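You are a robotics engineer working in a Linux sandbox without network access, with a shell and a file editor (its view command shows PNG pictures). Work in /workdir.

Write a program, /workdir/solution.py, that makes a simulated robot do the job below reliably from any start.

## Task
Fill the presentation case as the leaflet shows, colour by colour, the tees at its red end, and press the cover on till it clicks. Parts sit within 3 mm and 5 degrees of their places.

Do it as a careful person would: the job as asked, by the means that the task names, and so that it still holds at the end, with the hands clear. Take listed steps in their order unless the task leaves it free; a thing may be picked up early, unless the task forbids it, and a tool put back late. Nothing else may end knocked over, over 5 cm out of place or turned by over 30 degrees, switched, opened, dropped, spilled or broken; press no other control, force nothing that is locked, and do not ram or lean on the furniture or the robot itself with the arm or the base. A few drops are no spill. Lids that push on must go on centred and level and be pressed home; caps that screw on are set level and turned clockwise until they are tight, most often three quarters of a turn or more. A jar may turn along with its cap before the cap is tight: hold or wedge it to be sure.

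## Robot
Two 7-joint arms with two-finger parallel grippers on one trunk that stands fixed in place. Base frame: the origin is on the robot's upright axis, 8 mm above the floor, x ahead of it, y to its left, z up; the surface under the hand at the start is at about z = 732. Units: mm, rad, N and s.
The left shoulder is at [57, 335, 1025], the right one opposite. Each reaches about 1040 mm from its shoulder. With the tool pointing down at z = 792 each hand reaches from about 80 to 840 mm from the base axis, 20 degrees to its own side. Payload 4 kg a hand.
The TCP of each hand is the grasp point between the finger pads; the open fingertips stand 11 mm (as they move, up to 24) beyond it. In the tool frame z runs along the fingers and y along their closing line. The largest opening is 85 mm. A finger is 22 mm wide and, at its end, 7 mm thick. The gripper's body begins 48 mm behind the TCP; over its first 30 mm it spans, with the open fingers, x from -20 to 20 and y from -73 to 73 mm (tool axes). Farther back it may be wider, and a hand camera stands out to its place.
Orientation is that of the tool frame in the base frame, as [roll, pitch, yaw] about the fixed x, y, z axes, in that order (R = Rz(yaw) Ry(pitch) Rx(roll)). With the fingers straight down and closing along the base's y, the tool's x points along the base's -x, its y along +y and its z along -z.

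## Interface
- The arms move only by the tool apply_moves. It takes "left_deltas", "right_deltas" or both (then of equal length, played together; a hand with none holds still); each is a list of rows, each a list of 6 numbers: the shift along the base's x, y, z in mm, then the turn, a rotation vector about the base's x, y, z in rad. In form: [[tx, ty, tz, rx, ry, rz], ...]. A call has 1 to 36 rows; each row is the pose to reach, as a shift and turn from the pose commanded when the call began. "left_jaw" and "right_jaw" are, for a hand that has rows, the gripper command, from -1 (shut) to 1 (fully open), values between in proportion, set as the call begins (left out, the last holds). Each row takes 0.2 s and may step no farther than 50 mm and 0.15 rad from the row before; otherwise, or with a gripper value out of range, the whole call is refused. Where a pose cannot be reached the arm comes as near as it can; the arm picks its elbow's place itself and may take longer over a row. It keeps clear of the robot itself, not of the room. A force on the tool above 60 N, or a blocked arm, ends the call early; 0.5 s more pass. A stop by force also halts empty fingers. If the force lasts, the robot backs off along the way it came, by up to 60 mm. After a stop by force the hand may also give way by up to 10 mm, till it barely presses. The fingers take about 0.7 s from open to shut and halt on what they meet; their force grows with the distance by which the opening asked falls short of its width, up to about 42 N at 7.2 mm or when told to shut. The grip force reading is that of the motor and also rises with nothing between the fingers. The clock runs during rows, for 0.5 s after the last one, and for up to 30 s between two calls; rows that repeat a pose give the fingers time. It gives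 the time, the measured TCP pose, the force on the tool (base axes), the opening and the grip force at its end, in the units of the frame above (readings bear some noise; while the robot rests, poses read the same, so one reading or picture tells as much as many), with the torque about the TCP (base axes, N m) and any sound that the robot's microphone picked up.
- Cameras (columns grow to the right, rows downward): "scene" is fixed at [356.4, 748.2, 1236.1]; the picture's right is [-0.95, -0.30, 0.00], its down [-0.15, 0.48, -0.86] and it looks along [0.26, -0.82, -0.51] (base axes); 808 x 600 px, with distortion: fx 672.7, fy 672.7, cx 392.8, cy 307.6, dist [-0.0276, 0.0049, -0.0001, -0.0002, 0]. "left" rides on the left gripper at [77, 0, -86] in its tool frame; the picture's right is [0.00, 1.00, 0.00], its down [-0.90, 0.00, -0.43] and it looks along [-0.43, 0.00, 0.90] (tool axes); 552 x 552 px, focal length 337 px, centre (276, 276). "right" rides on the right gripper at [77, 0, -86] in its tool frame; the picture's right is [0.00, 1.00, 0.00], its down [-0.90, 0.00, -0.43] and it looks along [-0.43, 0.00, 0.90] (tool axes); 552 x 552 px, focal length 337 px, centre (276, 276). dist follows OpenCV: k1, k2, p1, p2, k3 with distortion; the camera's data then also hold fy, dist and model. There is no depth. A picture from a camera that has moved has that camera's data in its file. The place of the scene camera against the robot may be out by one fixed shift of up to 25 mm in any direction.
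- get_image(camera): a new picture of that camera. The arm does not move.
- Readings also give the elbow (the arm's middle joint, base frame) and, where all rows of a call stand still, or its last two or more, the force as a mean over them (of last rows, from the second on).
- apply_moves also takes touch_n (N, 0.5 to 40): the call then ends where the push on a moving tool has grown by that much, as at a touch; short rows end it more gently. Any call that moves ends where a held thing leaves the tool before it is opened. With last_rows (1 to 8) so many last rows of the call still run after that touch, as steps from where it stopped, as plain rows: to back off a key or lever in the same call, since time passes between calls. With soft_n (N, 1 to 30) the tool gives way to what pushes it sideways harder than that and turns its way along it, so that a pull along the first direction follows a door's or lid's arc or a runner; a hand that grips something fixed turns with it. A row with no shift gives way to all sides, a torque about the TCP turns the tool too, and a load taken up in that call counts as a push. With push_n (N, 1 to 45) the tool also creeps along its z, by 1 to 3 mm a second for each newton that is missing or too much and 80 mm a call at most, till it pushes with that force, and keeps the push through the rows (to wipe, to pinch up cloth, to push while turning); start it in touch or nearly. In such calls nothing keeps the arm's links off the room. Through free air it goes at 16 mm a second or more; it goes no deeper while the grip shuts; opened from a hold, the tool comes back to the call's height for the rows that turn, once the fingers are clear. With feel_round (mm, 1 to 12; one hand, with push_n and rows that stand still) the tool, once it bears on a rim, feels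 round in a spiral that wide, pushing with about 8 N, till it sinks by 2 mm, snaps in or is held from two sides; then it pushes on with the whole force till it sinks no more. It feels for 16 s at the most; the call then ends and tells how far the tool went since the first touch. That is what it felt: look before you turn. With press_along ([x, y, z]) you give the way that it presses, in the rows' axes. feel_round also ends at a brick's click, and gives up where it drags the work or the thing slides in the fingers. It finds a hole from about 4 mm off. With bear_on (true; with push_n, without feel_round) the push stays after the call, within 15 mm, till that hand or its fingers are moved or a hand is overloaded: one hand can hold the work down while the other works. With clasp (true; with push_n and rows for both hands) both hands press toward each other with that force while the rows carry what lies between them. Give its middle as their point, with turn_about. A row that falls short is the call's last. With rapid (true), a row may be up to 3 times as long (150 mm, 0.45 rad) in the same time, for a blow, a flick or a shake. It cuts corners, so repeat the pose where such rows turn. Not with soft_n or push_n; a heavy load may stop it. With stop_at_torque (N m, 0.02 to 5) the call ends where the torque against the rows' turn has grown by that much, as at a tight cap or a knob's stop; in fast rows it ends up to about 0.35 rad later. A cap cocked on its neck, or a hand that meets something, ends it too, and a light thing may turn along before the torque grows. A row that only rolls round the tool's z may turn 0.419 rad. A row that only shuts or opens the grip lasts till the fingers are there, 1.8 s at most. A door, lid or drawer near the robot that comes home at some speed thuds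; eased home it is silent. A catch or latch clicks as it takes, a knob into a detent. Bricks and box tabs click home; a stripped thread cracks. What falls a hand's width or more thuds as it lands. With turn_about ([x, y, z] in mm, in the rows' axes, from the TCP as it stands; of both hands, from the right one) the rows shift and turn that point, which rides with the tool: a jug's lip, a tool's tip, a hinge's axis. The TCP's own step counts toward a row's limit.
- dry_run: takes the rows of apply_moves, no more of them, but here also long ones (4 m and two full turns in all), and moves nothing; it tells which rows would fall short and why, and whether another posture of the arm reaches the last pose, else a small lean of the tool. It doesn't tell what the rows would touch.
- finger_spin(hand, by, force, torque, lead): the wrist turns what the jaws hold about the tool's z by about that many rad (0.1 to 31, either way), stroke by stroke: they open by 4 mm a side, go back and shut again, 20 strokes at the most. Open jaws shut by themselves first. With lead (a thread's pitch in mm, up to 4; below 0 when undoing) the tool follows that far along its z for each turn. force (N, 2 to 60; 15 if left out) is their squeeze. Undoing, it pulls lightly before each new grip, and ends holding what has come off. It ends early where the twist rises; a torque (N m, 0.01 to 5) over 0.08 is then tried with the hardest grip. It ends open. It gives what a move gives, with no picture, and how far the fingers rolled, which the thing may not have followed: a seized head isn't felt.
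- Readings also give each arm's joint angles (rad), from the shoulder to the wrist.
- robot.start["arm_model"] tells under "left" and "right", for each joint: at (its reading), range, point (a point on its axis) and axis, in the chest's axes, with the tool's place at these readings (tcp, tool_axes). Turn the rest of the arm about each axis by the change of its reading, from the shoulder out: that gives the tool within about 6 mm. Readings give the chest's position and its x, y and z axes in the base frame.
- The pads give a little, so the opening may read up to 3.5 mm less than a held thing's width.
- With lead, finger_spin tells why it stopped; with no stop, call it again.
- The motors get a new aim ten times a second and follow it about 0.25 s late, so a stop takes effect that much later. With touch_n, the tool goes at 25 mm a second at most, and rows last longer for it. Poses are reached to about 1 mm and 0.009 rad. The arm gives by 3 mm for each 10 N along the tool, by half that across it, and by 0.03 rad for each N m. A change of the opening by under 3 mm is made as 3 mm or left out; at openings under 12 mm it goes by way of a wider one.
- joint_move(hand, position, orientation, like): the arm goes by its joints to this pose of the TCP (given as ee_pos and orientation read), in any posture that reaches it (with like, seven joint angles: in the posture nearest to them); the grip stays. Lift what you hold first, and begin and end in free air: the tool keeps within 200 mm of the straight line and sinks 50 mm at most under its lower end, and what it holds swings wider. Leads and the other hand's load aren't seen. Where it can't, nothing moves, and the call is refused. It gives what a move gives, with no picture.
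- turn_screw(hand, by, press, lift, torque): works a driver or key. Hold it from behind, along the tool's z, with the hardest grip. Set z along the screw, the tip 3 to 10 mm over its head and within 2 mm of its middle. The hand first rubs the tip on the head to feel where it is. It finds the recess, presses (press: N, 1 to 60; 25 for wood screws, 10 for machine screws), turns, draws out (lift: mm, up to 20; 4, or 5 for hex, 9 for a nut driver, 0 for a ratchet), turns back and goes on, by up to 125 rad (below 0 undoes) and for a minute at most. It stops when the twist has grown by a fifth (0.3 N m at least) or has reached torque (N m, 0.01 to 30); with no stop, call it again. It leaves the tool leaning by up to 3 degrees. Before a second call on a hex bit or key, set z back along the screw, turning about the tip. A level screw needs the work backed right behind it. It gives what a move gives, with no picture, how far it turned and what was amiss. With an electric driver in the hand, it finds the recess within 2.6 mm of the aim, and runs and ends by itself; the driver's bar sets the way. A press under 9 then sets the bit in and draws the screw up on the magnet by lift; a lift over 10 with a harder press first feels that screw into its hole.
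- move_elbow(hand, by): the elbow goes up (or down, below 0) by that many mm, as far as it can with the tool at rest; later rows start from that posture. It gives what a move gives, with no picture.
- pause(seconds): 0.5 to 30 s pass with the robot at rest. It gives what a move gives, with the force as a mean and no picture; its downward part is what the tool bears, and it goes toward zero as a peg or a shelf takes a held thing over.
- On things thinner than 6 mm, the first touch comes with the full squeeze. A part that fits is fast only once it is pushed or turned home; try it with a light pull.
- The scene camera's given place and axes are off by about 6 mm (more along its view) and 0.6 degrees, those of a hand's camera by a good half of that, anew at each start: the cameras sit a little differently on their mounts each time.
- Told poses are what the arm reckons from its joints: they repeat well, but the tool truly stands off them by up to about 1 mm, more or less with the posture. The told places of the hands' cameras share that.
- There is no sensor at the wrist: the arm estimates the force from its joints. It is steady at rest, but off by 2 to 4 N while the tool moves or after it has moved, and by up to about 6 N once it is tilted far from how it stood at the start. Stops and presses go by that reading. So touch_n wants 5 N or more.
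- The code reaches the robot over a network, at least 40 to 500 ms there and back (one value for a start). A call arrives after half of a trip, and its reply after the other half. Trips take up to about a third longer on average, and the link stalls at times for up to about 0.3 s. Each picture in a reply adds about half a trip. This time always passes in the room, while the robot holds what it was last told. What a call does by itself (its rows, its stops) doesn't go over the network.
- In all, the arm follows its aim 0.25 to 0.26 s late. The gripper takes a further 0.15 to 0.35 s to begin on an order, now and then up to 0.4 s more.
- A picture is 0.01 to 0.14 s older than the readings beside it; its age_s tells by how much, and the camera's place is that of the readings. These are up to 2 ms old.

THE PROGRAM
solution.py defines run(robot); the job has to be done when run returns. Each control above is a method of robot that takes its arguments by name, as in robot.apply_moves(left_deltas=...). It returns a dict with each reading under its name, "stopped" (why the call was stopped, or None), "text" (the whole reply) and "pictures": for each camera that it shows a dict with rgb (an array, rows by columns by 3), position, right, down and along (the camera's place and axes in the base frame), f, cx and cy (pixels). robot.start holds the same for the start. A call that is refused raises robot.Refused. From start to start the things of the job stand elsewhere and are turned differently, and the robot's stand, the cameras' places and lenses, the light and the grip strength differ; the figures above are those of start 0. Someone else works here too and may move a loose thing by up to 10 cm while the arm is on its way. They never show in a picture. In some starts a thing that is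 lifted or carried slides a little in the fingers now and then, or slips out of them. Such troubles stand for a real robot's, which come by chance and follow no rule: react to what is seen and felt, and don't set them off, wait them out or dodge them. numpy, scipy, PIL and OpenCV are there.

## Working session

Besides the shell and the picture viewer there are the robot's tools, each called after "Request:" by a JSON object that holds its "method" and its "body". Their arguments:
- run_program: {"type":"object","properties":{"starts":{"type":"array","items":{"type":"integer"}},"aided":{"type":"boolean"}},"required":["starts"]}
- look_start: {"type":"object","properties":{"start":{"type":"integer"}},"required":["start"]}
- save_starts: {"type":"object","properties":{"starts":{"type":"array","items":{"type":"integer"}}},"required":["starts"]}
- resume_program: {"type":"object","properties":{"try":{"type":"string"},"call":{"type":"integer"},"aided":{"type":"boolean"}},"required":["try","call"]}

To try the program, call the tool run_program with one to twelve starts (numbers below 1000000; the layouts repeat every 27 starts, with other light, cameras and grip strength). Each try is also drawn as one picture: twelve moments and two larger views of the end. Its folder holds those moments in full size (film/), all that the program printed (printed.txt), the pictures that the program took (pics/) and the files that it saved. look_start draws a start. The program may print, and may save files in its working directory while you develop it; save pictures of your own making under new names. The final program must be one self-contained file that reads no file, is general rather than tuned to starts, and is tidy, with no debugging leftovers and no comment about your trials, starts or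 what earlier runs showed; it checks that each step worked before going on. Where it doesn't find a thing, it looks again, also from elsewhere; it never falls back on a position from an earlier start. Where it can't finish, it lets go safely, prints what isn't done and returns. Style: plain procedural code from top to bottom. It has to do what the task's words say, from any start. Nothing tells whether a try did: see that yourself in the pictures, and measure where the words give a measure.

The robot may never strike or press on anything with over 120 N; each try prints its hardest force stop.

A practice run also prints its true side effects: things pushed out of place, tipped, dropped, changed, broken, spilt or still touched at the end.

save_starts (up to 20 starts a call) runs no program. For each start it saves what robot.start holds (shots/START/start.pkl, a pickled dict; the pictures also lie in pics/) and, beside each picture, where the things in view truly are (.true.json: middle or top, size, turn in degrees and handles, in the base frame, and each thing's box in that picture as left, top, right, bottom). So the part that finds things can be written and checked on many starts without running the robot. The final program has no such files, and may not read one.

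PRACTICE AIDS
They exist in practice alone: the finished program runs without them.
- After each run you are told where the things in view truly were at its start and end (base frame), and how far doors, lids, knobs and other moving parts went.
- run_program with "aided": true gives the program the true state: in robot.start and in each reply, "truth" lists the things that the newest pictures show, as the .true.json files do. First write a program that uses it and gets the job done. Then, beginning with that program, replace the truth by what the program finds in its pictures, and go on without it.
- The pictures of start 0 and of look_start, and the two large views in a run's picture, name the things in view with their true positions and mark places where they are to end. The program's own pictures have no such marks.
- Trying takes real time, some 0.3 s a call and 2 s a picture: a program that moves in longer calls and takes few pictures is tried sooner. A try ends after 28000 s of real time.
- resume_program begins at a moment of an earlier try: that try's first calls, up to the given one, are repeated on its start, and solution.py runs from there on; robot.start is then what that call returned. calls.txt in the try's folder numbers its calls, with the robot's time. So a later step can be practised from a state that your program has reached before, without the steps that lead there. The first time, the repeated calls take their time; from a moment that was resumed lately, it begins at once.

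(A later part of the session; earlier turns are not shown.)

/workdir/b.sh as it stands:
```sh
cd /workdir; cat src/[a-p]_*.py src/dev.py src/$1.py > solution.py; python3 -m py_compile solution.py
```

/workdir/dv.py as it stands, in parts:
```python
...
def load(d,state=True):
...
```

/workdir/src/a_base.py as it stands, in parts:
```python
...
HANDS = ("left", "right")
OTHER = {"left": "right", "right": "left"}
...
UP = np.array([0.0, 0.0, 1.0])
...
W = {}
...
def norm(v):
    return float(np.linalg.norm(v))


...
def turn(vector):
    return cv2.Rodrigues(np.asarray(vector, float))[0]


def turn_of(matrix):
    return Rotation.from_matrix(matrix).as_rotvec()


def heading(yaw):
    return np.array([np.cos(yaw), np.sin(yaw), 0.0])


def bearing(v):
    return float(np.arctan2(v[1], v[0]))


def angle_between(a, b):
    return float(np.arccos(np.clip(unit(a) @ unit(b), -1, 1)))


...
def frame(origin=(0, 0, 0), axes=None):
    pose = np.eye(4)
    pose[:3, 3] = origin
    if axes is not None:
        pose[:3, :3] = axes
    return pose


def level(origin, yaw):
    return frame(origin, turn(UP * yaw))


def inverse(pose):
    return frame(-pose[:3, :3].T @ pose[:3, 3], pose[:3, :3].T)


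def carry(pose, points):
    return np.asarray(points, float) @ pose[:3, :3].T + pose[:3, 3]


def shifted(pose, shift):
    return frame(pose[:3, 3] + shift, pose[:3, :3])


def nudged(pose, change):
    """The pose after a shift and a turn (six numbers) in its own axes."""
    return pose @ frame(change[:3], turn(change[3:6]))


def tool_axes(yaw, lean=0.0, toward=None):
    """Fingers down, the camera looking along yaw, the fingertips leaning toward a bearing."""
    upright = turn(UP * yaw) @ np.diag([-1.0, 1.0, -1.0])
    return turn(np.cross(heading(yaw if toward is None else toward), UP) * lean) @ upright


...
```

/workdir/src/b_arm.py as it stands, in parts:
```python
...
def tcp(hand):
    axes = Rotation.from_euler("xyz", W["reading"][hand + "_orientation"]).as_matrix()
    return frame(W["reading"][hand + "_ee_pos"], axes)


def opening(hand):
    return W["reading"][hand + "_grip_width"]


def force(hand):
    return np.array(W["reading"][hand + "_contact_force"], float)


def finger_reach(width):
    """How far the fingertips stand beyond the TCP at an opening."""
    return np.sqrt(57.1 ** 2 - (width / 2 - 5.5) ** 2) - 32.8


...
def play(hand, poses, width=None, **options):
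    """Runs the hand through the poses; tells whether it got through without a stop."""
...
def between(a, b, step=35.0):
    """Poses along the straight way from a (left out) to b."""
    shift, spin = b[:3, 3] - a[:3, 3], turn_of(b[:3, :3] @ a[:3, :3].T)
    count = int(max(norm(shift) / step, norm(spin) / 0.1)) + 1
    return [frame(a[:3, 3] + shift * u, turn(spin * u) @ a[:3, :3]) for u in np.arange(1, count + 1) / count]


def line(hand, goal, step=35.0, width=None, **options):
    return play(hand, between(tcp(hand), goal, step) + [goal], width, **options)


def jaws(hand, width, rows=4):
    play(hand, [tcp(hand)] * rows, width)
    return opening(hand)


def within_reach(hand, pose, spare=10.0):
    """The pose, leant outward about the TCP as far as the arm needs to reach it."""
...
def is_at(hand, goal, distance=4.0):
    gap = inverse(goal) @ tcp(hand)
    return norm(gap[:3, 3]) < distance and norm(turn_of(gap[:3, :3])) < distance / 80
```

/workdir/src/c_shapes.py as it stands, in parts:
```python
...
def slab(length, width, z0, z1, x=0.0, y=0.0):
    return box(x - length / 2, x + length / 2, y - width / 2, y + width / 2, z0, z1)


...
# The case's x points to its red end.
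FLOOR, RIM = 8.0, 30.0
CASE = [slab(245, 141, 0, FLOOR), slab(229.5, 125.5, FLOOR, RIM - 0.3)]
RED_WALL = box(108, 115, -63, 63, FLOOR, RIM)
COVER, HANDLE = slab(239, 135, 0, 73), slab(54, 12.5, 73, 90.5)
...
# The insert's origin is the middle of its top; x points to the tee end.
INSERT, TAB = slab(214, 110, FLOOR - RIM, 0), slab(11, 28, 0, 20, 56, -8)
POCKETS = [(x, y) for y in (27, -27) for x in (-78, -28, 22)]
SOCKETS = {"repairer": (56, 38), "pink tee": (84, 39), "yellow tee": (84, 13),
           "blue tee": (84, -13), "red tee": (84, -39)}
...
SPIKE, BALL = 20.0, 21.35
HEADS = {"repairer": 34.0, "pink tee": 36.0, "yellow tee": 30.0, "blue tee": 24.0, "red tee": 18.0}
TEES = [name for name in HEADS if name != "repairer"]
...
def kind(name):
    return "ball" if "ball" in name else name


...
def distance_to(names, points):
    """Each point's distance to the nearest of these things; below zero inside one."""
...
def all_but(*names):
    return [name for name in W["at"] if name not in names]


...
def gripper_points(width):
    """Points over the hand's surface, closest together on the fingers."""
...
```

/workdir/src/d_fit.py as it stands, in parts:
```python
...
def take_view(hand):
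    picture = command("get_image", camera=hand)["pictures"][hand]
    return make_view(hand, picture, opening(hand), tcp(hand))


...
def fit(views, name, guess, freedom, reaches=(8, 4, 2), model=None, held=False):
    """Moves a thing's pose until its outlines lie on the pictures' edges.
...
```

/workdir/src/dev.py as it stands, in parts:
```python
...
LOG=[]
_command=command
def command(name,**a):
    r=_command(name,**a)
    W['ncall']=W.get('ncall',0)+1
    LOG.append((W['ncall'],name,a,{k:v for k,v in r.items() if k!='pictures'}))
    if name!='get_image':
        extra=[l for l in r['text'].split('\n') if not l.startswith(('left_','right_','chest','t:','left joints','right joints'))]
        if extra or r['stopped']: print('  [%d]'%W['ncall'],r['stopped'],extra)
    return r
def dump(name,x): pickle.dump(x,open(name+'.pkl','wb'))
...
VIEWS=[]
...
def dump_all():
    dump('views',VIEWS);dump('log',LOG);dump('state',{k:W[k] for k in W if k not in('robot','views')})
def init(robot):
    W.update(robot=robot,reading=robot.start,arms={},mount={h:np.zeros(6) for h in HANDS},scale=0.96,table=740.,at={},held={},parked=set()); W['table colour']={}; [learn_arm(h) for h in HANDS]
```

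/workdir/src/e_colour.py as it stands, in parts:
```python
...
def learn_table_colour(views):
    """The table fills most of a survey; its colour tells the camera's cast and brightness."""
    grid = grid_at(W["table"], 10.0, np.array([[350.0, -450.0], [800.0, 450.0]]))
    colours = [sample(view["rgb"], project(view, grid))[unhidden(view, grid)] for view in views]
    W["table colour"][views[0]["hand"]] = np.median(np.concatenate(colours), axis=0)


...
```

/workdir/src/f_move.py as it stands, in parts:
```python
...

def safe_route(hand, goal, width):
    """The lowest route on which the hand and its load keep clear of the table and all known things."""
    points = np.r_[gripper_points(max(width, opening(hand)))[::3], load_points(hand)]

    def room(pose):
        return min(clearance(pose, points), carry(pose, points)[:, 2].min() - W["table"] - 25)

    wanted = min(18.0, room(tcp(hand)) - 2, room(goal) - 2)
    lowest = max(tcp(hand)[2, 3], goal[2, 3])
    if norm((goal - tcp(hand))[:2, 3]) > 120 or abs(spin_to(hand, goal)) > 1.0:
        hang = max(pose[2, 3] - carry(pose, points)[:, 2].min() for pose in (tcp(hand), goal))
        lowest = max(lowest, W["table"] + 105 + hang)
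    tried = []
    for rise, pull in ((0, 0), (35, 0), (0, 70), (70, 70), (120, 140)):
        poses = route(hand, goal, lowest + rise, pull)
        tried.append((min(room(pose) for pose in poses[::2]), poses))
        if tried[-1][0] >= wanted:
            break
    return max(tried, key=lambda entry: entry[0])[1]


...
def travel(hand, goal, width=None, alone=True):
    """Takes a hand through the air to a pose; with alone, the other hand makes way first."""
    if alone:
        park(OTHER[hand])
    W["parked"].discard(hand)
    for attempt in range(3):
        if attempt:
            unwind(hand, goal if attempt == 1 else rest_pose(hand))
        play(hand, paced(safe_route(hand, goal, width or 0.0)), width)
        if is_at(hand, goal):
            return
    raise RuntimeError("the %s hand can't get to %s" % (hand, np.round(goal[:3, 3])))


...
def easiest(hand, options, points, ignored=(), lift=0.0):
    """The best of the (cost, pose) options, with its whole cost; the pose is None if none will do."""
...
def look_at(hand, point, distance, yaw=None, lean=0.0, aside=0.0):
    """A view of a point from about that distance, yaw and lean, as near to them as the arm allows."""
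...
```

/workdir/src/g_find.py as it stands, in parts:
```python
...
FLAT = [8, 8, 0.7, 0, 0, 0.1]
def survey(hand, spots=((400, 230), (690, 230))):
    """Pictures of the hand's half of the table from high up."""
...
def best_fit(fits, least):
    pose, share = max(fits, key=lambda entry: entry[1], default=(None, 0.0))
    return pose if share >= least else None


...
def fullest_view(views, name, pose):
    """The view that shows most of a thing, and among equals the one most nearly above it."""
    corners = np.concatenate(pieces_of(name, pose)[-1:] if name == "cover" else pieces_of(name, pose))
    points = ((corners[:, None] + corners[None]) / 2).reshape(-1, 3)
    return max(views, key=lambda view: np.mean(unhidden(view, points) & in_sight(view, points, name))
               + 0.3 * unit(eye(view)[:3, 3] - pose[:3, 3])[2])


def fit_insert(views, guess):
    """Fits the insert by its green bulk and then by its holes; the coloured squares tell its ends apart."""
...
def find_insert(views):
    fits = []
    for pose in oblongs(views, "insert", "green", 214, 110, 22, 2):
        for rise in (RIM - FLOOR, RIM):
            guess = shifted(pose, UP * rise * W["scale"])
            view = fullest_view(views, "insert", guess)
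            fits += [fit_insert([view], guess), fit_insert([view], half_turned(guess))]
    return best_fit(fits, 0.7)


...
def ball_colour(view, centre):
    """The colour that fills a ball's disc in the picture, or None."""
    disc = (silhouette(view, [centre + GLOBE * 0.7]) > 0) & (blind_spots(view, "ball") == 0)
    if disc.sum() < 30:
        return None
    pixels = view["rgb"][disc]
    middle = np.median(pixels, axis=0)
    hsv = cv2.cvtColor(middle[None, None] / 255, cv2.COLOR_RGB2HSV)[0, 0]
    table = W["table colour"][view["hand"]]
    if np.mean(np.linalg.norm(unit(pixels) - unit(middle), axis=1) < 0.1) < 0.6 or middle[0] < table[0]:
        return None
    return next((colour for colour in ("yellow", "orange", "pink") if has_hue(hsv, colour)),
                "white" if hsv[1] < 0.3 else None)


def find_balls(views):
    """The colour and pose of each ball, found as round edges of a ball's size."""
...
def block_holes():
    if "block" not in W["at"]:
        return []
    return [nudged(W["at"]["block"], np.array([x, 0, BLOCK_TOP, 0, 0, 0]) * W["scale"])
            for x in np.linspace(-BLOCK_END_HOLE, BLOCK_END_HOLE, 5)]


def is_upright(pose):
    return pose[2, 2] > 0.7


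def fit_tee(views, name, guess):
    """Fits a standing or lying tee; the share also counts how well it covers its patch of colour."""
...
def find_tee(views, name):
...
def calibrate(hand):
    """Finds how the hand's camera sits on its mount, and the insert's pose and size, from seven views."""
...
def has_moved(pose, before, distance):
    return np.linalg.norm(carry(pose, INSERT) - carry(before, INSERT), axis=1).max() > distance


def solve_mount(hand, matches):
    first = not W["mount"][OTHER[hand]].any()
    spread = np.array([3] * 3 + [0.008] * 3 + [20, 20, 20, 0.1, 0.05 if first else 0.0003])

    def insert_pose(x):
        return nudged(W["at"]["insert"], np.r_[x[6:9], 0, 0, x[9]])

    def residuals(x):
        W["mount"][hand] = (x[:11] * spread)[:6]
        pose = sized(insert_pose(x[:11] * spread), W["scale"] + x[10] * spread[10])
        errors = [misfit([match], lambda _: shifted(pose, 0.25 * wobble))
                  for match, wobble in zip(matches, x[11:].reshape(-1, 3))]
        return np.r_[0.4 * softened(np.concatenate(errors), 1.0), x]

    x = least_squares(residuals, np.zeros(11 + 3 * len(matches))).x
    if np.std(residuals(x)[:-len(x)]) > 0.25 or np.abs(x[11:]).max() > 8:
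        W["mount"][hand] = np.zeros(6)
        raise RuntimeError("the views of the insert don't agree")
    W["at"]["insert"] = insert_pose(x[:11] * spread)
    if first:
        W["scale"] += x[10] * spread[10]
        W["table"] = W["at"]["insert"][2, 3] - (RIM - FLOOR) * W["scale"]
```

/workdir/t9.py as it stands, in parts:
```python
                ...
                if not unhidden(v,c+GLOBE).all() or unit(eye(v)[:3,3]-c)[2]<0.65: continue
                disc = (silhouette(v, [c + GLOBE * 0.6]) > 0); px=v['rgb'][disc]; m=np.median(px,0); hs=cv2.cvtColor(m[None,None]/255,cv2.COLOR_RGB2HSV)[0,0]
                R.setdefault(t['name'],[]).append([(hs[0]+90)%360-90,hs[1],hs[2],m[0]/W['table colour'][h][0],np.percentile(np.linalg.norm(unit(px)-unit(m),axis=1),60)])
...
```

```bash
cd /workdir && python3 - <<'EOF'
p='/workdir/src/g_find.py'; s=open(p).read()
s=s.replace('axis=1) < 0.1) < 0.6 or middle[0] < table[0]:','axis=1) < 0.2) < 0.6 or middle[0] < 1.1 * table[0]:').replace('GLOBE * 0.7','GLOBE * 0.6')
open(p,'w').write(s)
p='/workdir/src/f_move.py'; s=open(p).read()
s=s.replace('''        if is_at(hand, goal):
            return
''','''        check_load(hand)
        if is_at(hand, goal):
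            return
''')
s=s.replace('''def safe_route(''','''def check_load(hand):
    if hand in W["held"] and opening(hand) < 2.5:
        raise RuntimeError("the %s has left the fingers" % W["held"].pop(hand)[0])


def safe_route(''')
open(p,'w').write(s)
EOF
cat > src/h_track.py <<'EOF'


# ------------------------------------------------------------------ keeping track

# The balls' colours, pocket by pocket, and the leaflet's order of work.
BALLS = ["%s ball %d" % (colour, number + 1)
         for number, colour in enumerate(("white", "yellow", "white", "orange", "pink", "orange"))]
ORDER = ["insert", "repairer"] + [BALLS[k] for k in (1, 0, 2, 4, 3, 5)] + TEES + ["cover"]


def seat(name):
    """Where a part belongs."""
    if name in ("insert", "cover"):
        return shifted(W["at"]["case"], UP * (RIM if name == "insert" else FLOOR) * W["scale"])
    place = (*POCKETS[BALLS.index(name)], 13.9) if name in BALLS else (*SOCKETS[name], 0.0)
    return W["at"]["insert"] @ frame(np.array(place) * W["scale"])


def holder(name):
    return next((hand for hand, load in W["held"].items() if load[0] == name), None)


def refit(view, name, guess):
    """A thing's pose if the view shows it near the guess, else None."""
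    if name == "insert":
        return best_fit([fit_insert([view], guess)], 0.75)
    if name in TEES:
        return best_fit([fit_tee([view], name, guess)], 0.55)
    if name in BALLS:
        pose, share = fit([view], name, guess, [5, 5, 0.5, 0, 0, 0], (10, 5, 2))
        return pose if share > 0.6 and ball_colour(view, pose[:3, 3]) == name.split()[0] else None
    return best_fit([fit([view], name, guess, FLAT, (14, 7, 4, 2))], 0.6)


def find(views, name):
    if name in TEES:
        return find_tee(views, name)
    if name in BALLS:
        others = [other for other in BALLS if other != name and other in W["at"]]
        return next((pose for colour, pose in find_balls(views)
                     if colour == name.split()[0] and distance_to(others, pose[:3, 3]) > 5), None)
    if name == "repairer":
        return find_repairer(views)
    return {"insert": find_insert, "case": find_case, "block": find_block, "cover": find_cover,
            "leaflet": find_leaflet}[name](views)


def find_repairer(views):
    holes = [hole for hole in block_holes()[::4] if distance_to(all_but("block", "repairer"), carry(hole, UP * 10)) > 5]
    return max(holes, key=lambda hole: hole[1, 3], default=None)


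def spot(views, name):
    """Updates a thing's pose, and that of what rides with it, from the views; tells whether they show it."""
    before = W["at"].get(name)
    pose = None if before is None or name in ("repairer", "leaflet") else refit(fullest_view(views, name, before), name, before)
    pose = find(views, name) if pose is None else pose
    if pose is None:
        return False
    if before is not None and name in ("insert", "block"):
        for other in all_but(name):
            if is_upright(W["at"][other]) and distance_to([name], W["at"][other][:3, 3]) < 16:
                W["at"][other] = pose @ inverse(before) @ W["at"][other]
    W["at"][name] = pose
    return True


def search(name):
    """Looks over the whole table, from more and more places, until the thing shows."""
    for spots in (((400, 230), (690, 230)), ((560, 60), (760, 380))):
        views = []
        for hand in HANDS:
            if hand not in W["held"]:
                views += survey(hand, spots)
        for other in all_but(name):
            spot(views, other)
        if spot(views, name):
            return
    raise RuntimeError("the %s is nowhere to be seen" % name)


def inspect(hand, name, distance=150.0):
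    """Takes a close look at a thing, searching for it if it has gone."""
    for _ in range(2):
        if name in W["at"]:
            view = look_at(hand, W["at"][name][:3, 3], distance)
            if spot([view], name):
                return view
        search(name)
    raise RuntimeError("no clear view of the " + name)
EOF
cat > src/i_hold.py <<'EOF'


# ------------------------------------------------------------------ gripping

LEANS = (0, 0.1, -0.1, 0.2, -0.2, 0.3, -0.3, 0.42, -0.42, 0.55, -0.55)
HOVER = 60.0

# Per thing: the point held, how far below it the fingertips go, and each way to close: yaw, width, cost.
HOLDS = {"insert": ((56, -8, 12), 9.5, ((np.pi / 2, 11, 0), (0, 28, 0.6))),
         "cover": ((0, 0, 83), 7.5, ((0, 12.5, 0), (np.pi / 2, 54, 0.6))),
         "repairer": ((0, 0, 26), 7.0, ((np.pi / 2, 7, 0), (0, 22, 1.5)))}
HOLDS.update({name: ((0, 0, HEADS[name] - 4), 8.0, ((0, 12, 0),)) for name in TEES})


def grip_pose(point, depth, width, yaw, lean):
    """The tool's pose with a point between the pads and the fingertips' lowest corner that deep under it."""
    axes = tool_axes(yaw, lean)
    beyond = (depth - 11 * abs(np.sin(lean))) / np.cos(lean)
    return frame(point + axes[:, 2] * (beyond - finger_reach(width)), axes)


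def grips(name):
    """The ways to hold a standing thing, as (cost, the tool's pose in the thing's frame, width)."""
    scale = W["scale"]
    if name in BALLS:
        return [(0.0, grip_pose(np.zeros(3), 7.0, 2 * BALL * scale, 0.0, 0.0), 2 * BALL * scale)]
    point, depth, ways = HOLDS[name]
    return sorted(((cost + 3 * abs(lean), grip_pose(np.array(point) * scale, depth * scale, width * scale, yaw + flip, lean),
                    width * scale)
                   for yaw, width, cost in ways for lean in LEANS for flip in (0, np.pi)[:1 + (name == "insert")]),
                  key=lambda grip: grip[0])


def stances(hand, name, pose):
    """(cost, pose) for each turn of a standing thing that makes no difference to it."""
    count = {"insert": 1, "cover": 2, "repairer": 2}.get(name, 36)
    poses = [nudged(pose, [0, 0, 0, 0, 0, 2 * np.pi * k / count]) for k in range(count)]
    outward = np.cross(heading(bearing(pose[:3, 3] - W["arms"][hand]["shoulder"])), UP)
    return [(2 * lean, frame(turned[:3, 3], turn(outward * lean) @ turned[:3, :3]))
            for turned in poses for lean in ((0, 0.1, 0.2, 0.32, 0.45, 0.6) if name in BALLS else (0,))]


def best_stance(hand, name, pose, grip, width):
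    """The easiest tool pose, and its cost, for holding a thing in that grip at that pose."""
    options = [(cost, stance @ grip) for cost, stance in stances(hand, name, pose)]
    return easiest(hand, options, gripper_points(width), [name], HOVER)


def plan_pick(name, target):
    """The hand, tool pose and width that suit both a thing's place and the target; None if there are none."""
    best, plan = np.inf, None
    for cost, grip, width in grips(name):
        for hand in HANDS:
            if cost < best and hand not in W["held"]:
                here, pose = best_stance(hand, name, W["at"][name], grip, width + 12)
                if cost + here < best:
                    there = best_stance(hand, name, target, grip, width + 6)[0]
                    if cost + here + there < best:
                        best, plan = cost + here + there, (hand, pose, width)
    return plan


def lower(hand, goal, touch=9.0, step=4.0):
    """Goes to a pose with care; tells whether it got there without touching anything."""
    return line(hand, goal, step, touch_n=touch) and is_at(hand, goal)


def rise(hand, height, step=12.0):
    line(hand, within_reach(hand, shifted(tcp(hand), UP * height), 6.0), step)
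    check_load(hand)


def hover_over(hand, name, pose, width):
    """Looks at a thing from above a grip on it; gives that grip as corrected by the look."""
    before = W["at"][name]
    travel(hand, shifted(pose, UP * HOVER), 85.0)
    view = take_view(hand)
    if name in HEADS and is_upright(before):
        spot([view], "block")
    if not spot([view], name):
        search(name)
        raise RuntimeError("the %s was not under the hand" % name)
    moved = W["at"][name] @ inverse(before) @ pose
    if norm((moved - pose)[:3, 3]) > 15 or angle_between(moved[:3, 0], pose[:3, 0]) > 0.15:
        raise RuntimeError("the %s has moved" % name)
    return moved


def pick(name, target):
    plan = plan_pick(name, target)
    if plan is None:
        raise RuntimeError("no hand can take the %s to its place" % name)
    hand, pose, width = plan
    pose = hover_over(hand, name, pose, width)
    above = shifted(pose, UP * (34 if name in BALLS else 24))
    play(hand, between(tcp(hand), above, 12) + [above] * 2, width + 12)
    if not lower(hand, pose):
        rise(hand, 40)
        raise RuntimeError("the fingers met something at the " + name)
    if abs(jaws(hand, 0.0) - width + 1) > 3.5:
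        jaws(hand, width + 12)
        rise(hand, 40)
        raise RuntimeError("the fingers missed the " + name)
    W["held"][hand] = (name, inverse(tcp(hand)) @ W["at"].pop(name))
    rise(hand, 26, 5)
    rise(hand, 30)
    return hand


def see_load(view):
    """Corrects how the held thing lies in the fingers."""
    hand = view["hand"]
    name, grip = W["held"][hand]
    freedom = {"insert": [3, 3, 3, 0.1, 0.1, 0.05], "ball": [2, 2, 2, 0, 0, 0], "cover": [3, 3, 3, 0.05, 0.05, 0.03],
               "repairer": [1, 1, 1, 0.03, 0.01, 0.01]}.get(kind(name), [1, 1, 1, 0.03, 0.03, 0])
    pose, share = fit([view], name, grip, freedom, (10, 6, 3, 2), held=True)
    d = inverse(grip) @ pose
    print("   load", name, round(share, 2), grip[:3, :3] @ d[:3, 3], grip[:3, :3] @ turn_of(d[:3, :3]) * 1e3, opening(hand), force(hand))
    if share > 0.6 and name != "repairer":
        W["held"][hand] = view["held"][hand] = (name, pose)


def tool_for(hand, pose):
    return pose @ inverse(W["held"][hand][1])


def load_pose(hand):
    return tcp(hand) @ W["held"][hand][1]


def let_go(hand, spare=6.0):
    name = W["held"][hand][0]
    W["at"][name] = load_pose(hand)
    del W["held"][hand]
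    jaws(hand, opening(hand) + spare)


# ------------------------------------------------------------------ putting the parts in

def bring(hand, name, height):
    """Holds a part over its seat and looks at both; gives the seat as turned to suit the arm."""
    base = "case" if name == "insert" else "insert"
    for _ in range(3):
        before = W["at"][base]
        tool = best_stance(hand, name, seat(name), inverse(W["held"][hand][1]), opening(hand) + 6)[1]
        if tool is None:
            raise RuntimeError("the hand can't get the %s to its place" % name)
        target = tool @ W["held"][hand][1]
        travel(hand, shifted(tool, UP * height))
        view = take_view(hand)
        see_load(view)
        if spot([view], base) and not has_moved(W["at"][base], before, 12):
            print("   base moved", (W["at"][base] - before)[:3, 3])
            return W["at"][base] @ inverse(before) @ target
        inspect(OTHER[hand], base)
    raise RuntimeError("no clear view of the " + base)


def ease_in(hand, target, corner, side):
    """Enters a close fit with one corner first, slides that corner home and then comes level.

    corner is given in the part's frame; side is 1 to enter within the case's rim and -1 to go round it.
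    """
    outward = np.r_[np.sign(corner[:2]), 0.0]
    rim = W["at"]["case"][2, 3] + RIM * W["scale"] - carry(target, corner)[2]

    def posed(out, height, tilt):
        tipped = turn(np.array([-0.06 * outward[1], 0.035 * outward[0], 0.0]) * tilt)
        return tool_for(hand, target @ frame(corner + outward * side * out + UP * (rim + height), tipped) @ frame(-corner))

    line(hand, posed(-3, 8, 1), 12)
    for pose, touch in ((posed(-3, -3.5, 1), 8), (posed(1.7, -3.5, 1), 14), (posed(1.5, -5, 0), 12), (posed(0, -8, 0), 12)):
        ok = lower(hand, pose, touch, 2)
        print("   ease", ok, force(hand), (tcp(hand) - pose)[:3, 3])
        if not ok:
            rise(hand, 30)
            raise RuntimeError("the part caught on the rim")


def place_insert(hand):
    target = bring(hand, "insert", HOVER + 20)
    ease_in(hand, target, np.array([107, -55, FLOOR - RIM]) * W["scale"], 1)
    lower(hand, shifted(tool_for(hand, target), -UP * 4), 8, 2)
    print("   left above", (load_pose(hand) - target)[:3, 3], force(hand))
    let_go(hand, 10)


def place_ball(hand, name):
    target = bring(hand, name, HOVER)
    tool = shifted(tcp(hand), (target - load_pose(hand))[:3, 3])
    line(hand, shifted(tool, UP * 32), 12)
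    if not lower(hand, shifted(tool, UP * 0.7)):
        print("   touched", (load_pose(hand) - target)[:3, 3], force(hand))
    let_go(hand)


def place_pin(hand, name):
    target = bring(hand, name, HOVER - 10)
    tool = tool_for(hand, target)
    line(hand, shifted(tool, UP * (SPIKE + 5)), 10)
    take_view(hand)
    lower(hand, shifted(tool, -UP * 3), 8, 2)
    print("   left above", (load_pose(hand) - target)[:3, 3], force(hand))
    let_go(hand)


def place_cover(hand):
    target = bring(hand, "cover", HOVER + 20)
    ease_in(hand, target, np.array([116, 64, 0]) * W["scale"], -1)
    lower(hand, shifted(tool_for(hand, target), -UP * 3), 8, 2)
    print("   left above", (load_pose(hand) - target)[:3, 3], force(hand))
    for push in (15, 30, 45):
        play(hand, [tcp(hand)] * 6, push_n=push)
        print("   pushed", push, (load_pose(hand) - target)[:3, 3], force(hand))
    let_go(hand, 10)


def put_in(name):
    print(name, W["reading"]["t"])
    for _ in range(3):
        try:
            hand = holder(name) or pick(name, seat(name))
            if name == "insert":
                place_insert(hand)
            elif name == "cover":
                place_cover(hand)
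            elif name in BALLS:
                place_ball(hand, name)
            else:
                place_pin(hand, name)
            rise(hand, 30, 8)
            line(hand, within_reach(hand, shifted(tcp(hand), UP * 30), 6.0))
            jaws(hand, 85)
            view = take_view(hand)
            pose = refit(view, name, W["at"][name])
            print("   placed", hand, None if pose is None else (pose - seat(name))[:3, 3])
            if pose is not None:
                W["at"][name] = pose
            return True
        except RuntimeError as trouble:
            print("  ", trouble)
    return False
EOF
cat > src/x5.py <<'EOF'
def run(robot):
    init(robot)
    try:
        views=[]
        for h in ('right','left'):
            views+=survey(h); learn_table_colour(views[-2:])
        for n in ('insert','case','cover'): spot(views,n)
        for _ in range(3):
            try: calibrate('left'); break
            except RuntimeError as e: print(e); search('insert')
        for n in ['case','cover','block','leaflet']+BALLS+TEES+['repairer']:
            if not spot(views,n): print('not seen',n)
        inspect('left','case',190)
        if not put_in('insert'): return
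        calibrate('right')
        for n in ORDER[1:]:
            if n in W['at'] and is_upright(W['at'][n]): put_in(n)
    finally: dump_all()
EOF
sh b.sh x5
```

```text
(no output)
```

Request:
{"method": "run_program", "body": {"starts": [9], "aided": true}}

```text
start 9: the program crashed; ended at 399 s after 235 calls; force stops 0; side effects: none; picture: runs/010_start9/film.png
truly, at the start (base frame, mm): presentation case middle [617.0, 39.0, 755.0], turned 171.0 degrees; green insert middle [460.0, 305.0, 760.0], turned -6.0 degrees; white lake ball middle [780.0, 305.0, 766.0], turned 62.0 degrees; yellow lake ball middle [729.0, 381.0, 766.0], turned 62.0 degrees; white lake ball middle [705.0, 253.0, 766.0], turned 61.0 degrees; orange lake ball middle [717.0, 317.0, 766.0], turned 62.0 degrees; pink lake ball middle [768.0, 241.0, 766.0], turned 63.0 degrees; orange lake ball middle [792.0, 369.0, 766.0], turned 60.0 degrees; pitch mark repairer middle [766.0, -100.0, 769.0], turned -110.0 degrees; red castle tee middle [723.0, -216.0, 762.0], turned -110.0 degrees; blue castle tee middle [751.0, -140.0, 765.0], turned -110.0 degrees; yellow castle tee middle [709.0, -255.0, 768.0], turned -110.0 degrees; pink castle tee middle [737.0, -178.0, 770.0], turned -110.0 degrees; clear cover middle [561.0, -233.0, 783.0], turned -86.0 degrees; ball rest middle [749.0, 311.0, 745.0], turned -100.0 degrees; tee block middle [737.0, -178.0, 752.0], turned -110.0 degrees
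truly, at the end (base frame, mm): presentation case middle [617.0, 40.0, 755.0], turned 171.0 degrees; green insert middle [617.0, 40.0, 771.0], turned 171.0 degrees; white lake ball middle [593.0, 18.0, 785.0], turned -146.0 degrees; yellow lake ball middle [639.0, 11.0, 785.0], turned 23.0 degrees; white lake ball middle [685.0, 3.0, 785.0], turned 42.0 degrees; orange lake ball middle [693.0, 53.0, 785.0], turned 51.0 degrees; pink lake ball middle [647.0, 60.0, 785.0], turned 33.0 degrees; orange lake ball middle [601.0, 68.0, 785.0], turned -30.0 degrees; pitch mark repairer middle [561.0, 13.0, 779.0], turned -9.0 degrees; red castle tee middle [546.0, 87.0, 771.0], turned -69.0 degrees; blue castle tee middle [751.0, -140.0, 765.0], turned -110.0 degrees; yellow castle tee middle [539.0, 40.0, 777.0], turned -140.0 degrees; pink castle tee middle [535.0, 16.0, 780.0], turned -59.0 degrees; clear cover middle [562.0, -232.0, 783.0], turned -85.0 degrees; tee block middle [737.0, -178.0, 752.0], turned -110.0 degrees
.] 39.1 [-1.4  0.5  0.7]
   base moved [ 0.02  0.03 -0.08]
   placed left [ 0.04  0.23 -0.7 ]
white ball 3 187.2
   load white ball 3 0.98 [-0.45  0.27  1.07] [0. 0. 0.] 39.1 [-0.7 -1.2  0.9]
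   base moved [-0.28  0.37 -0.46]
   placed left [ 0.23  0.07 -0.12]
pink ball 5 216.2
   load pink ball 5 0.98 [-0.75 -0.15  0.7 ] [0. 0. 0.] 39.1 [-0.7  0.7  0.7]
   base moved [-0.1  -0.08 -0.17]
   placed left [0.23 0.33 0.41]
orange ball 4 241.7
   load orange ball 4 0.97 [-0.03 -0.66  0.2 ] [0. 0. 0.] 39.1 [-0.6  0.7  0.3]
   base moved [0.19 0.31 0.14]
   placed left [-0.02  0.    0.5 ]
orange ball 6 267.9
   load orange ball 6 0.97 [ 0.07 -0.16  0.3 ] [0. 0. 0.] 39.1 [-0.5  0.8  0.7]
   base moved [ 0.16  0.11 -0.  ]
   placed left [-0.02 -0.28 -0.24]
pink tee 298.0
   load pink tee 0.54 [ 0.18  0.17 -0.54] [ 16.41 -13.44  -0.06] 11.0 [-0.4  0.1  1.8]
   base moved [-0.11  0.24  0.28]
   left above [0.41 0.11 0.26] [-1.  -0.7  6.4]
   placed right [ 0.2  -0.2   0.69]
yellow tee 330.6
   load yellow tee 0.67 [ 0.34 -0.01  0.02] [ 1.52 -0.71 -0.01] 10.6 [-0.3  0.3  1.5]
   base moved [ 0.23 -0.04  0.34]
   left above [ 0.6   0.16 -0.65] [-1.1 -0.9  7. ]
   placed right [-0.08  0.11 -0.26]
red tee 360.7
   load red tee 0.72 [-0.19  0.64 -0.35] [ 5.88  1.32 -0.01] 10.3 [0.5 0.6 1.3]
   base moved [ 0.04 -0.12  0.18]
   left above [0.01 0.26 0.76] [-0.5 -0.3  6. ]
   placed right [-0.52  0.34  1.16]
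cover 388.8
  [235] stopped in row 7 (right hand): the held thing left the tool; the commanded pose is now the measured one ['stopped in row 7 (right hand): the held thing left the tool; the commanded pose is now the measured one']
   the cover has left the fingers
Traceback (most recent call last):
  File "solution.py", line 1395, in run
    if n in W['at'] and is_upright(W['at'][n]): put_in(n)
                                                ~~~~~~^^^
  File "solution.py", line 1333, in put_in
    hand = holder(name) or pick(name, seat(name))
                           ~~~~^^^^^^^^^^^^^^^^^^
  File "solution.py", line 1201, in pick
    plan = plan_pick(name, target)
  File "solution.py", line 1166, in plan_pick
    here, pose = best_stance(hand, name, W["at"][name], grip, width + 12)
                                         ~~~~~~~^^^^^^
KeyError: 'cover'
```

```bash
cd /workdir; head -32 runs/010_start9/printed.txt | cut -c1-250; cat > lg.py <<'EOF'
import pickle,sys,numpy as np
np.set_printoptions(precision=1,suppress=True,linewidth=200)
L=pickle.load(open(sys.argv[1]+'/log.pkl','rb'))
for n,name,a,r in L:
    if int(sys.argv[2])<=n<=int(sys.argv[3]):
        if name=='get_image': print(n,'img',a['camera']); continue
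        h=a.get('hand') or ('left' if 'left_deltas' in a else 'right'); d=a.get(h+'_deltas',[[0]*6])
        print(n,r['t'],h[0],name if name!='apply_moves' else '',len(d),np.array(d[-1][:3]),{k:round(v,2) if isinstance(v,float) else v for k,v in a.items() if 'deltas' not in k and k not in('like','position','orientation')},r[h+'_ee_pos'],'F',r[h+'_contact_force'],'w',r[h+'_grip_width'],r[h+'_grip_force'],r['stopped'] or '')
EOF
python3 lg.py runs/010_start9 226 236
```

```text
not seen blue tee
insert 41.7
   load insert 0.92 [-0.32  0.03  0.08] [ 2.18 -0.24  2.5 ] 11.0 [0.2 0.3 1.1]
   base moved [-1.82  0.42  0.02]
   ease True [-1.   0.3  0.3] [-0.51 -0.31 -0.14]
   ease True [-0.1  0.1  0.3] [ 0.65 -0.52  0.26]
   ease True [-0.6 -0.1  0.9] [-0.52  0.09 -0.46]
   ease True [-1.2 -0.4 -0.5] [-0.85  0.11  0.14]
  [42] stopped in row 8 (left hand): the force on the tool changed by as much as was asked; the commanded pose now lies on the row's line, as far along as the tool got ["stopped in row 8 (left hand): the force on the tool changed by as much as was as
   left above [0.5  0.26 3.08] [-1.4  0.6  2.2]
   placed left [0.41 0.02 3.86]
repairer 102.2
   load repairer 0.81 [0.52 1.08 0.47] [  8.78 -12.1    1.04] 6.5 [0.6 0.1 1.1]
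   base moved [ 0.47  0.24 -0.05]
   left above [ 0.45  0.15 -0.56] [ 1.  -0.8  6. ]
   placed right [ 1.27  1.34 -0.57]
yellow ball 2 130.2
   load yellow ball 2 0.96 [-0.11 -0.23 -2.9 ] [0. 0. 0.] 39.1 [-0.4 -0.4  1.3]
   base moved [ 0.39 -0.63 -0.47]
   placed left [-0.01  0.06 -0.35]
white ball 1 161.8
   load white ball 1 0.97 [-0.12 -0.44 -0.04] [0. 0. 0.] 39.1 [-1.4  0.5  0.7]
   base moved [ 0.02  0.03 -0.08]
   placed left [ 0.04  0.23 -0.7 ]
white ball 3 187.2
   load white ball 3 0.98 [-0.45  0.27  1.07] [0. 0. 0.] 39.1 [-0.7 -1.2  0.9]
   base moved [-0.28  0.37 -0.46]
   placed left [ 0.23  0.07 -0.12]
pink ball 5 216.2
   load pink ball 5 0.98 [-0.75 -0.15  0.7 ] [0. 0. 0.] 39.1 [-0.7  0.7  0.7]
   base moved [-0.1  -0.08 -0.17]
   placed left [0.23 0.33 0.41]
226 385.6 r  5 [ 0.  0. 30.] {} [545.6, 88.6, 829.2] F [-0.3, 1.0, -0.6] w 16.3 0.0 
227 386.6 r  2 [ 0.  0. 30.] {} [545.6, 88.9, 859.4] F [0.9, 1.9, 0.4] w 16.3 0.1 
228 388.8 r  4 [0. 0. 0.] {'right_jaw': 1.0} [545.6, 89.1, 859.5] F [0.6, 1.8, 0.3] w 85.1 0.1 
229 img right
230 391.5 r  10 [  16.4 -322.2   36.2] {'right_jaw': 1.0} [561.3, -234.1, 895.4] F [0.3, 1.6, 0.6] w 85.1 0.0 
231 img right
232 393.4 r  6 [  0.1   2.2 -37.7] {'right_jaw': -0.44} [561.9, -231.0, 857.8] F [-0.7, -0.4, 2.3] w 23.6 0.2 
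233 395.5 r  8 [ -0.5  -0.9 -24.1] {'touch_n': 9.0} [561.5, -231.9, 833.1] F [-1.7, 1.2, 3.3] w 23.6 0.0 
234 397.4 r  4 [0. 0. 0.] {'right_jaw': -1.0} [561.7, -232.0, 833.3] F [-1.2, 0.8, 3.0] w 12.9 42.6 
235 399.2 r  7 [ 0.  0. 26.] {} [561.3, -232.4, 859.9] F [-0.1, -0.1, -1.3] w 0.0 34.5 stopped in row 7 (right hand): the held thing left the tool; the commanded pose is now the measured one
```

View /workdir/runs/010_start9/film.png

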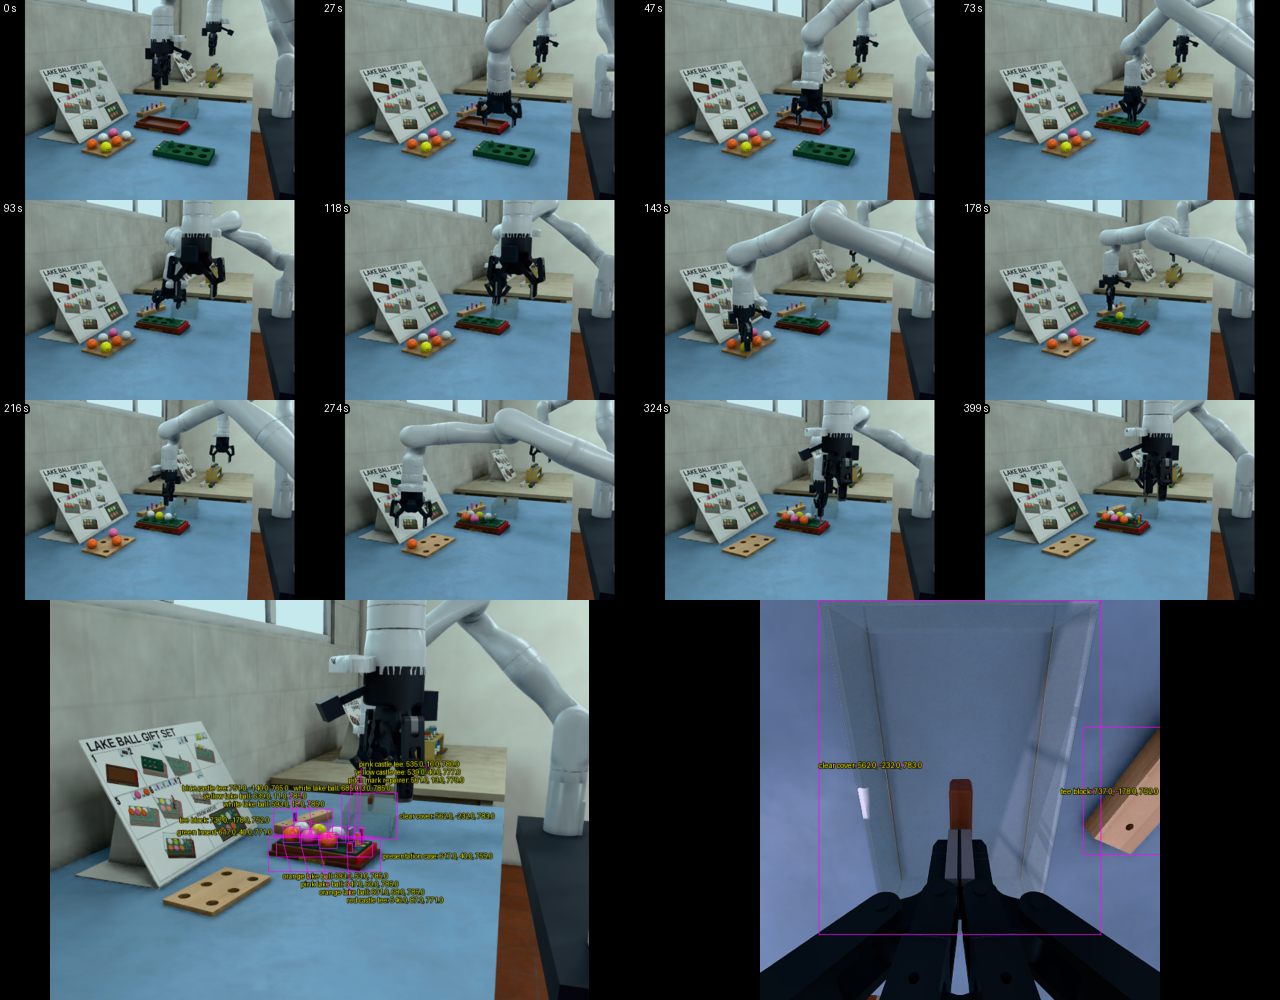

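```bash
cd /workdir && cat > src/x6.py <<'EOF'
def run(robot):
    import os
    print('arm_model' in robot.start, os.getcwd(), os.path.exists('/workdir/runs'))
    W.update(robot=robot,reading=robot.start,held={},at={})
    h='left'
    print(tcp(h)[:3,3],force(h))
    for push in (5,10,20,30,45):
        play(h,[tcp(h)]*8,push_n=push); print(push,tcp(h)[:3,3],force(h),W['reading'][h+'_wrist_torque'],[ (t['foot_top_z'],t['tilt']) for t in W['reading'].get('truth',[]) if 'insert' in t['name']])
    play(h,[tcp(h)]*3); print(tcp(h)[:3,3],force(h))
    jaws(h,30); line(h,shifted(tcp(h),UP*60)); take_view(h); print([ (t['foot_top_z'],t['tilt']) for t in LOG[-1][3].get('truth',[]) if 'insert' in t['name'] or 'case' in t['name']])
EOF
sh b.sh x6
```

```text
(no output)
```

Request:
{"method": "resume_program", "body": {"try": "010_start9", "call": 42, "aided": true}}

```text
start 9: the program ran to its end; ended at 89 s after 9 calls; force stops 0; side effects: none; picture: runs/011_start9/film.png
truly, at the start (base frame, mm): presentation case middle [617.0, 39.0, 755.0], turned 171.0 degrees; green insert middle [460.0, 305.0, 760.0], turned -6.0 degrees; white lake ball middle [780.0, 305.0, 766.0], turned 62.0 degrees; yellow lake ball middle [729.0, 381.0, 766.0], turned 62.0 degrees; white lake ball middle [705.0, 253.0, 766.0], turned 61.0 degrees; orange lake ball middle [717.0, 317.0, 766.0], turned 62.0 degrees; pink lake ball middle [768.0, 241.0, 766.0], turned 63.0 degrees; orange lake ball middle [792.0, 369.0, 766.0], turned 60.0 degrees; pitch mark repairer middle [766.0, -100.0, 769.0], turned -110.0 degrees; red castle tee middle [723.0, -216.0, 762.0], turned -110.0 degrees; blue castle tee middle [751.0, -140.0, 765.0], turned -110.0 degrees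; yellow castle tee middle [709.0, -255.0, 768.0], turned -110.0 degrees; pink castle tee middle [737.0, -178.0, 770.0], turned -110.0 degrees; clear cover middle [561.0, -233.0, 783.0], turned -86.0 degrees; ball rest middle [749.0, 311.0, 745.0], turned -100.0 degrees; tee block middle [737.0, -178.0, 752.0], turned -110.0 degrees
truly, at the end (base frame, mm): presentation case middle [617.0, 39.0, 755.0], turned 171.0 degrees; green insert middle [618.0, 39.0, 771.0], turned 171.0 degrees; white lake ball middle [780.0, 305.0, 766.0], turned 62.0 degrees; yellow lake ball middle [729.0, 381.0, 766.0], turned 62.0 degrees; white lake ball middle [705.0, 253.0, 766.0], turned 61.0 degrees; orange lake ball middle [717.0, 317.0, 766.0], turned 62.0 degrees; pink lake ball middle [768.0, 241.0, 766.0], turned 63.0 degrees; orange lake ball middle [792.0, 369.0, 766.0], turned 60.0 degrees; pitch mark repairer middle [766.0, -100.0, 769.0], turned -110.0 degrees; red castle tee middle [723.0, -216.0, 762.0], turned -110.0 degrees; blue castle tee middle [751.0, -140.0, 765.0], turned -110.0 degrees; yellow castle tee middle [709.0, -255.0, 768.0], turned -110.0 degrees; pink castle tee middle [737.0, -178.0, 770.0], turned -110.0 degrees; clear cover middle [561.0, -233.0, 783.0], turned -86.0 degrees; tee block middle [737.0, -178.0, 752.0], turned -110.0 degrees; ball rest middle [749.0, 311.0, 745.0], turned -100.0 degrees
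True /workdir/runs/011_start9 True
[566.7  55.3 798.2] [-1.4  0.6  2.2]
5 [567.   55.  798.1] [-1.5  1.3  2.9] [-0.19, -0.38, 0.3] [([752.0, 791.0], 0)]
10 [567.1  54.8 798. ] [-2.3  2.1  8.8] [-0.66, -0.03, -0.14] [([752.0, 791.0], 0)]
20 [567.2  54.8 798. ] [-5.9  4.2 19.8] [-0.05, 0.09, -0.11] [([752.0, 791.0], 0)]
30 [567.2  54.8 798. ] [-9.2  6.4 30.3] [-0.18, 0.19, -0.01] [([752.0, 791.0], 0)]
45 [567.2  54.7 798. ] [-14.1   9.7  45.1] [-0.09, 0.26, -0.06] [([752.0, 791.0], 0)]
[567.3  54.7 797.9] [-14.2   9.6  44.9]
[([741.0, 769.0], 0), ([752.0, 791.0], 0)]
```

```bash
cd /workdir && python3 - <<'EOF'
p='/workdir/src/dev.py'; s=open(p).read()
s=s.replace('''def command(name,**a):
    r=_command''','''import copy,os,sys
SNAP={}
def snap(): return copy.deepcopy({k:W[k] for k in W if k not in('robot','reading')})
def restore(robot,d,n):
    init(robot); W.update(pickle.load(open('/workdir/runs/%s/snap.pkl'%d,'rb'))[n])
def command(name,**a):
    SNAP[W.get('ncall',0)]=snap()
    r=_command''')
s=s.replace("dump('views',VIEWS);","dump('snap',SNAP);dump('views',VIEWS);")
s=s.replace("""        if extra or r['stopped']: print('  [%d]'%W['ncall'],r['stopped'],extra)""","""        extra=[l.split('; the commanded')[0].replace('the force on the tool changed by as much as was asked','TOUCH') for l in extra]
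        if extra: print('  [%d]'%W['ncall'],extra)""")
s+='''
_print=print
def print(*a):
    with open('notes.txt','a') as f: _print(*a,file=f)
if not os.getcwd().startswith('/workdir/runs'): print=_print
'''
open(p,'w').write(s)
p='/workdir/src/c_shapes.py'; s=open(p).read()
s=s.replace('FLOOR, RIM = 8.0, 30.0','LEDGE, FLOOR, RIM = 8.0, 12.0, 30.0').replace('CASE = [slab(245, 141, 0, FLOOR), slab(229.5, 125.5, FLOOR, RIM - 0.3)]','CASE = [slab(245, 141, 0, LEDGE), slab(229.5, 125.5, LEDGE, RIM - 0.3)]').replace('63, FLOOR, RIM)','63, FLOOR, RIM)')
s=s.replace('INSERT, TAB = slab(214, 110, FLOOR - RIM, 0)','THICK = 22.0\nINSERT, TAB = slab(214, 110, -THICK, 0)')
open(p,'w').write(s)
p='/workdir/src/g_find.py'; s=open(p).read()
s=s.replace('(RIM - FLOOR, RIM)','(THICK, THICK + FLOOR)').replace('(RIM - FLOOR) *','THICK *')
open(p,'w').write(s)
p='/workdir/src/h_track.py'; s=open(p).read()
s=s.replace('(RIM if name == "insert" else FLOOR)','(FLOOR + THICK if name == "insert" else FLOOR)')
open(p,'w').write(s)
p='/workdir/src/i_hold.py'; s=open(p).read()
s=s.replace('FLOOR - RIM]','-THICK]')
open(p,'w').write(s)
EOF
cat > src/x6.py <<'EOF'
def run(robot):
    init(robot); S=pickle.load(open('/workdir/runs/010_start9/state.pkl','rb')); S.pop('reading'); W.update(S); W['ncall']=229
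    W['at']=pickle.load(open('/workdir/runs/010_start9/views.pkl','rb'))[-1]['at']
    W['at']['case'][2,3]=W['table']
    try: put_in('cover')
    finally: dump_all()
EOF
sh b.sh x6
```

```text
(no output)
```

Request:
{"method": "resume_program", "body": {"try": "010_start9", "call": 229, "aided": true}}

```text
start 9: the program ran to its end; ended at 427 s after 23 calls; force stops 0; side effects: none; picture: runs/012_start9/film.png
truly, at the start (base frame, mm): presentation case middle [617.0, 39.0, 755.0], turned 171.0 degrees; green insert middle [460.0, 305.0, 760.0], turned -6.0 degrees; white lake ball middle [780.0, 305.0, 766.0], turned 62.0 degrees; yellow lake ball middle [729.0, 381.0, 766.0], turned 62.0 degrees; white lake ball middle [705.0, 253.0, 766.0], turned 61.0 degrees; orange lake ball middle [717.0, 317.0, 766.0], turned 62.0 degrees; pink lake ball middle [768.0, 241.0, 766.0], turned 63.0 degrees; orange lake ball middle [792.0, 369.0, 766.0], turned 60.0 degrees; pitch mark repairer middle [766.0, -100.0, 769.0], turned -110.0 degrees; red castle tee middle [723.0, -216.0, 762.0], turned -110.0 degrees; blue castle tee middle [751.0, -140.0, 765.0], turned -110.0 degrees; yellow castle tee middle [709.0, -255.0, 768.0], turned -110.0 degrees; pink castle tee middle [737.0, -178.0, 770.0], turned -110.0 degrees; clear cover middle [561.0, -233.0, 783.0], turned -86.0 degrees; ball rest middle [749.0, 311.0, 745.0], turned -100.0 degrees; tee block middle [737.0, -178.0, 752.0], turned -110.0 degrees
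truly, at the end (base frame, mm): presentation case middle [615.0, 39.0, 755.0], turned 171.0 degrees; green insert middle [616.0, 39.0, 771.0], turned 171.0 degrees; white lake ball middle [592.0, 18.0, 785.0], turned -146.0 degrees; yellow lake ball middle [637.0, 11.0, 785.0], turned 23.0 degrees; white lake ball middle [683.0, 3.0, 785.0], turned 42.0 degrees; orange lake ball middle [691.0, 52.0, 785.0], turned 54.0 degrees; pink lake ball middle [646.0, 60.0, 785.0], turned 35.0 degrees; orange lake ball middle [600.0, 67.0, 785.0], turned -32.0 degrees; pitch mark repairer middle [559.0, 13.0, 779.0], turned -10.0 degrees; red castle tee middle [545.0, 87.0, 771.0], turned -69.0 degrees; blue castle tee middle [751.0, -140.0, 765.0], turned -110.0 degrees; yellow castle tee middle [537.0, 40.0, 777.0], turned -140.0 degrees; pink castle tee middle [534.0, 16.0, 780.0], turned -59.0 degrees; clear cover middle [615.0, 39.0, 794.0], turned -9.0 degrees; tee block middle [737.0, -178.0, 752.0], turned -110.0 degrees; ball rest middle [749.0, 311.0, 745.0], turned -100.0 degrees
```

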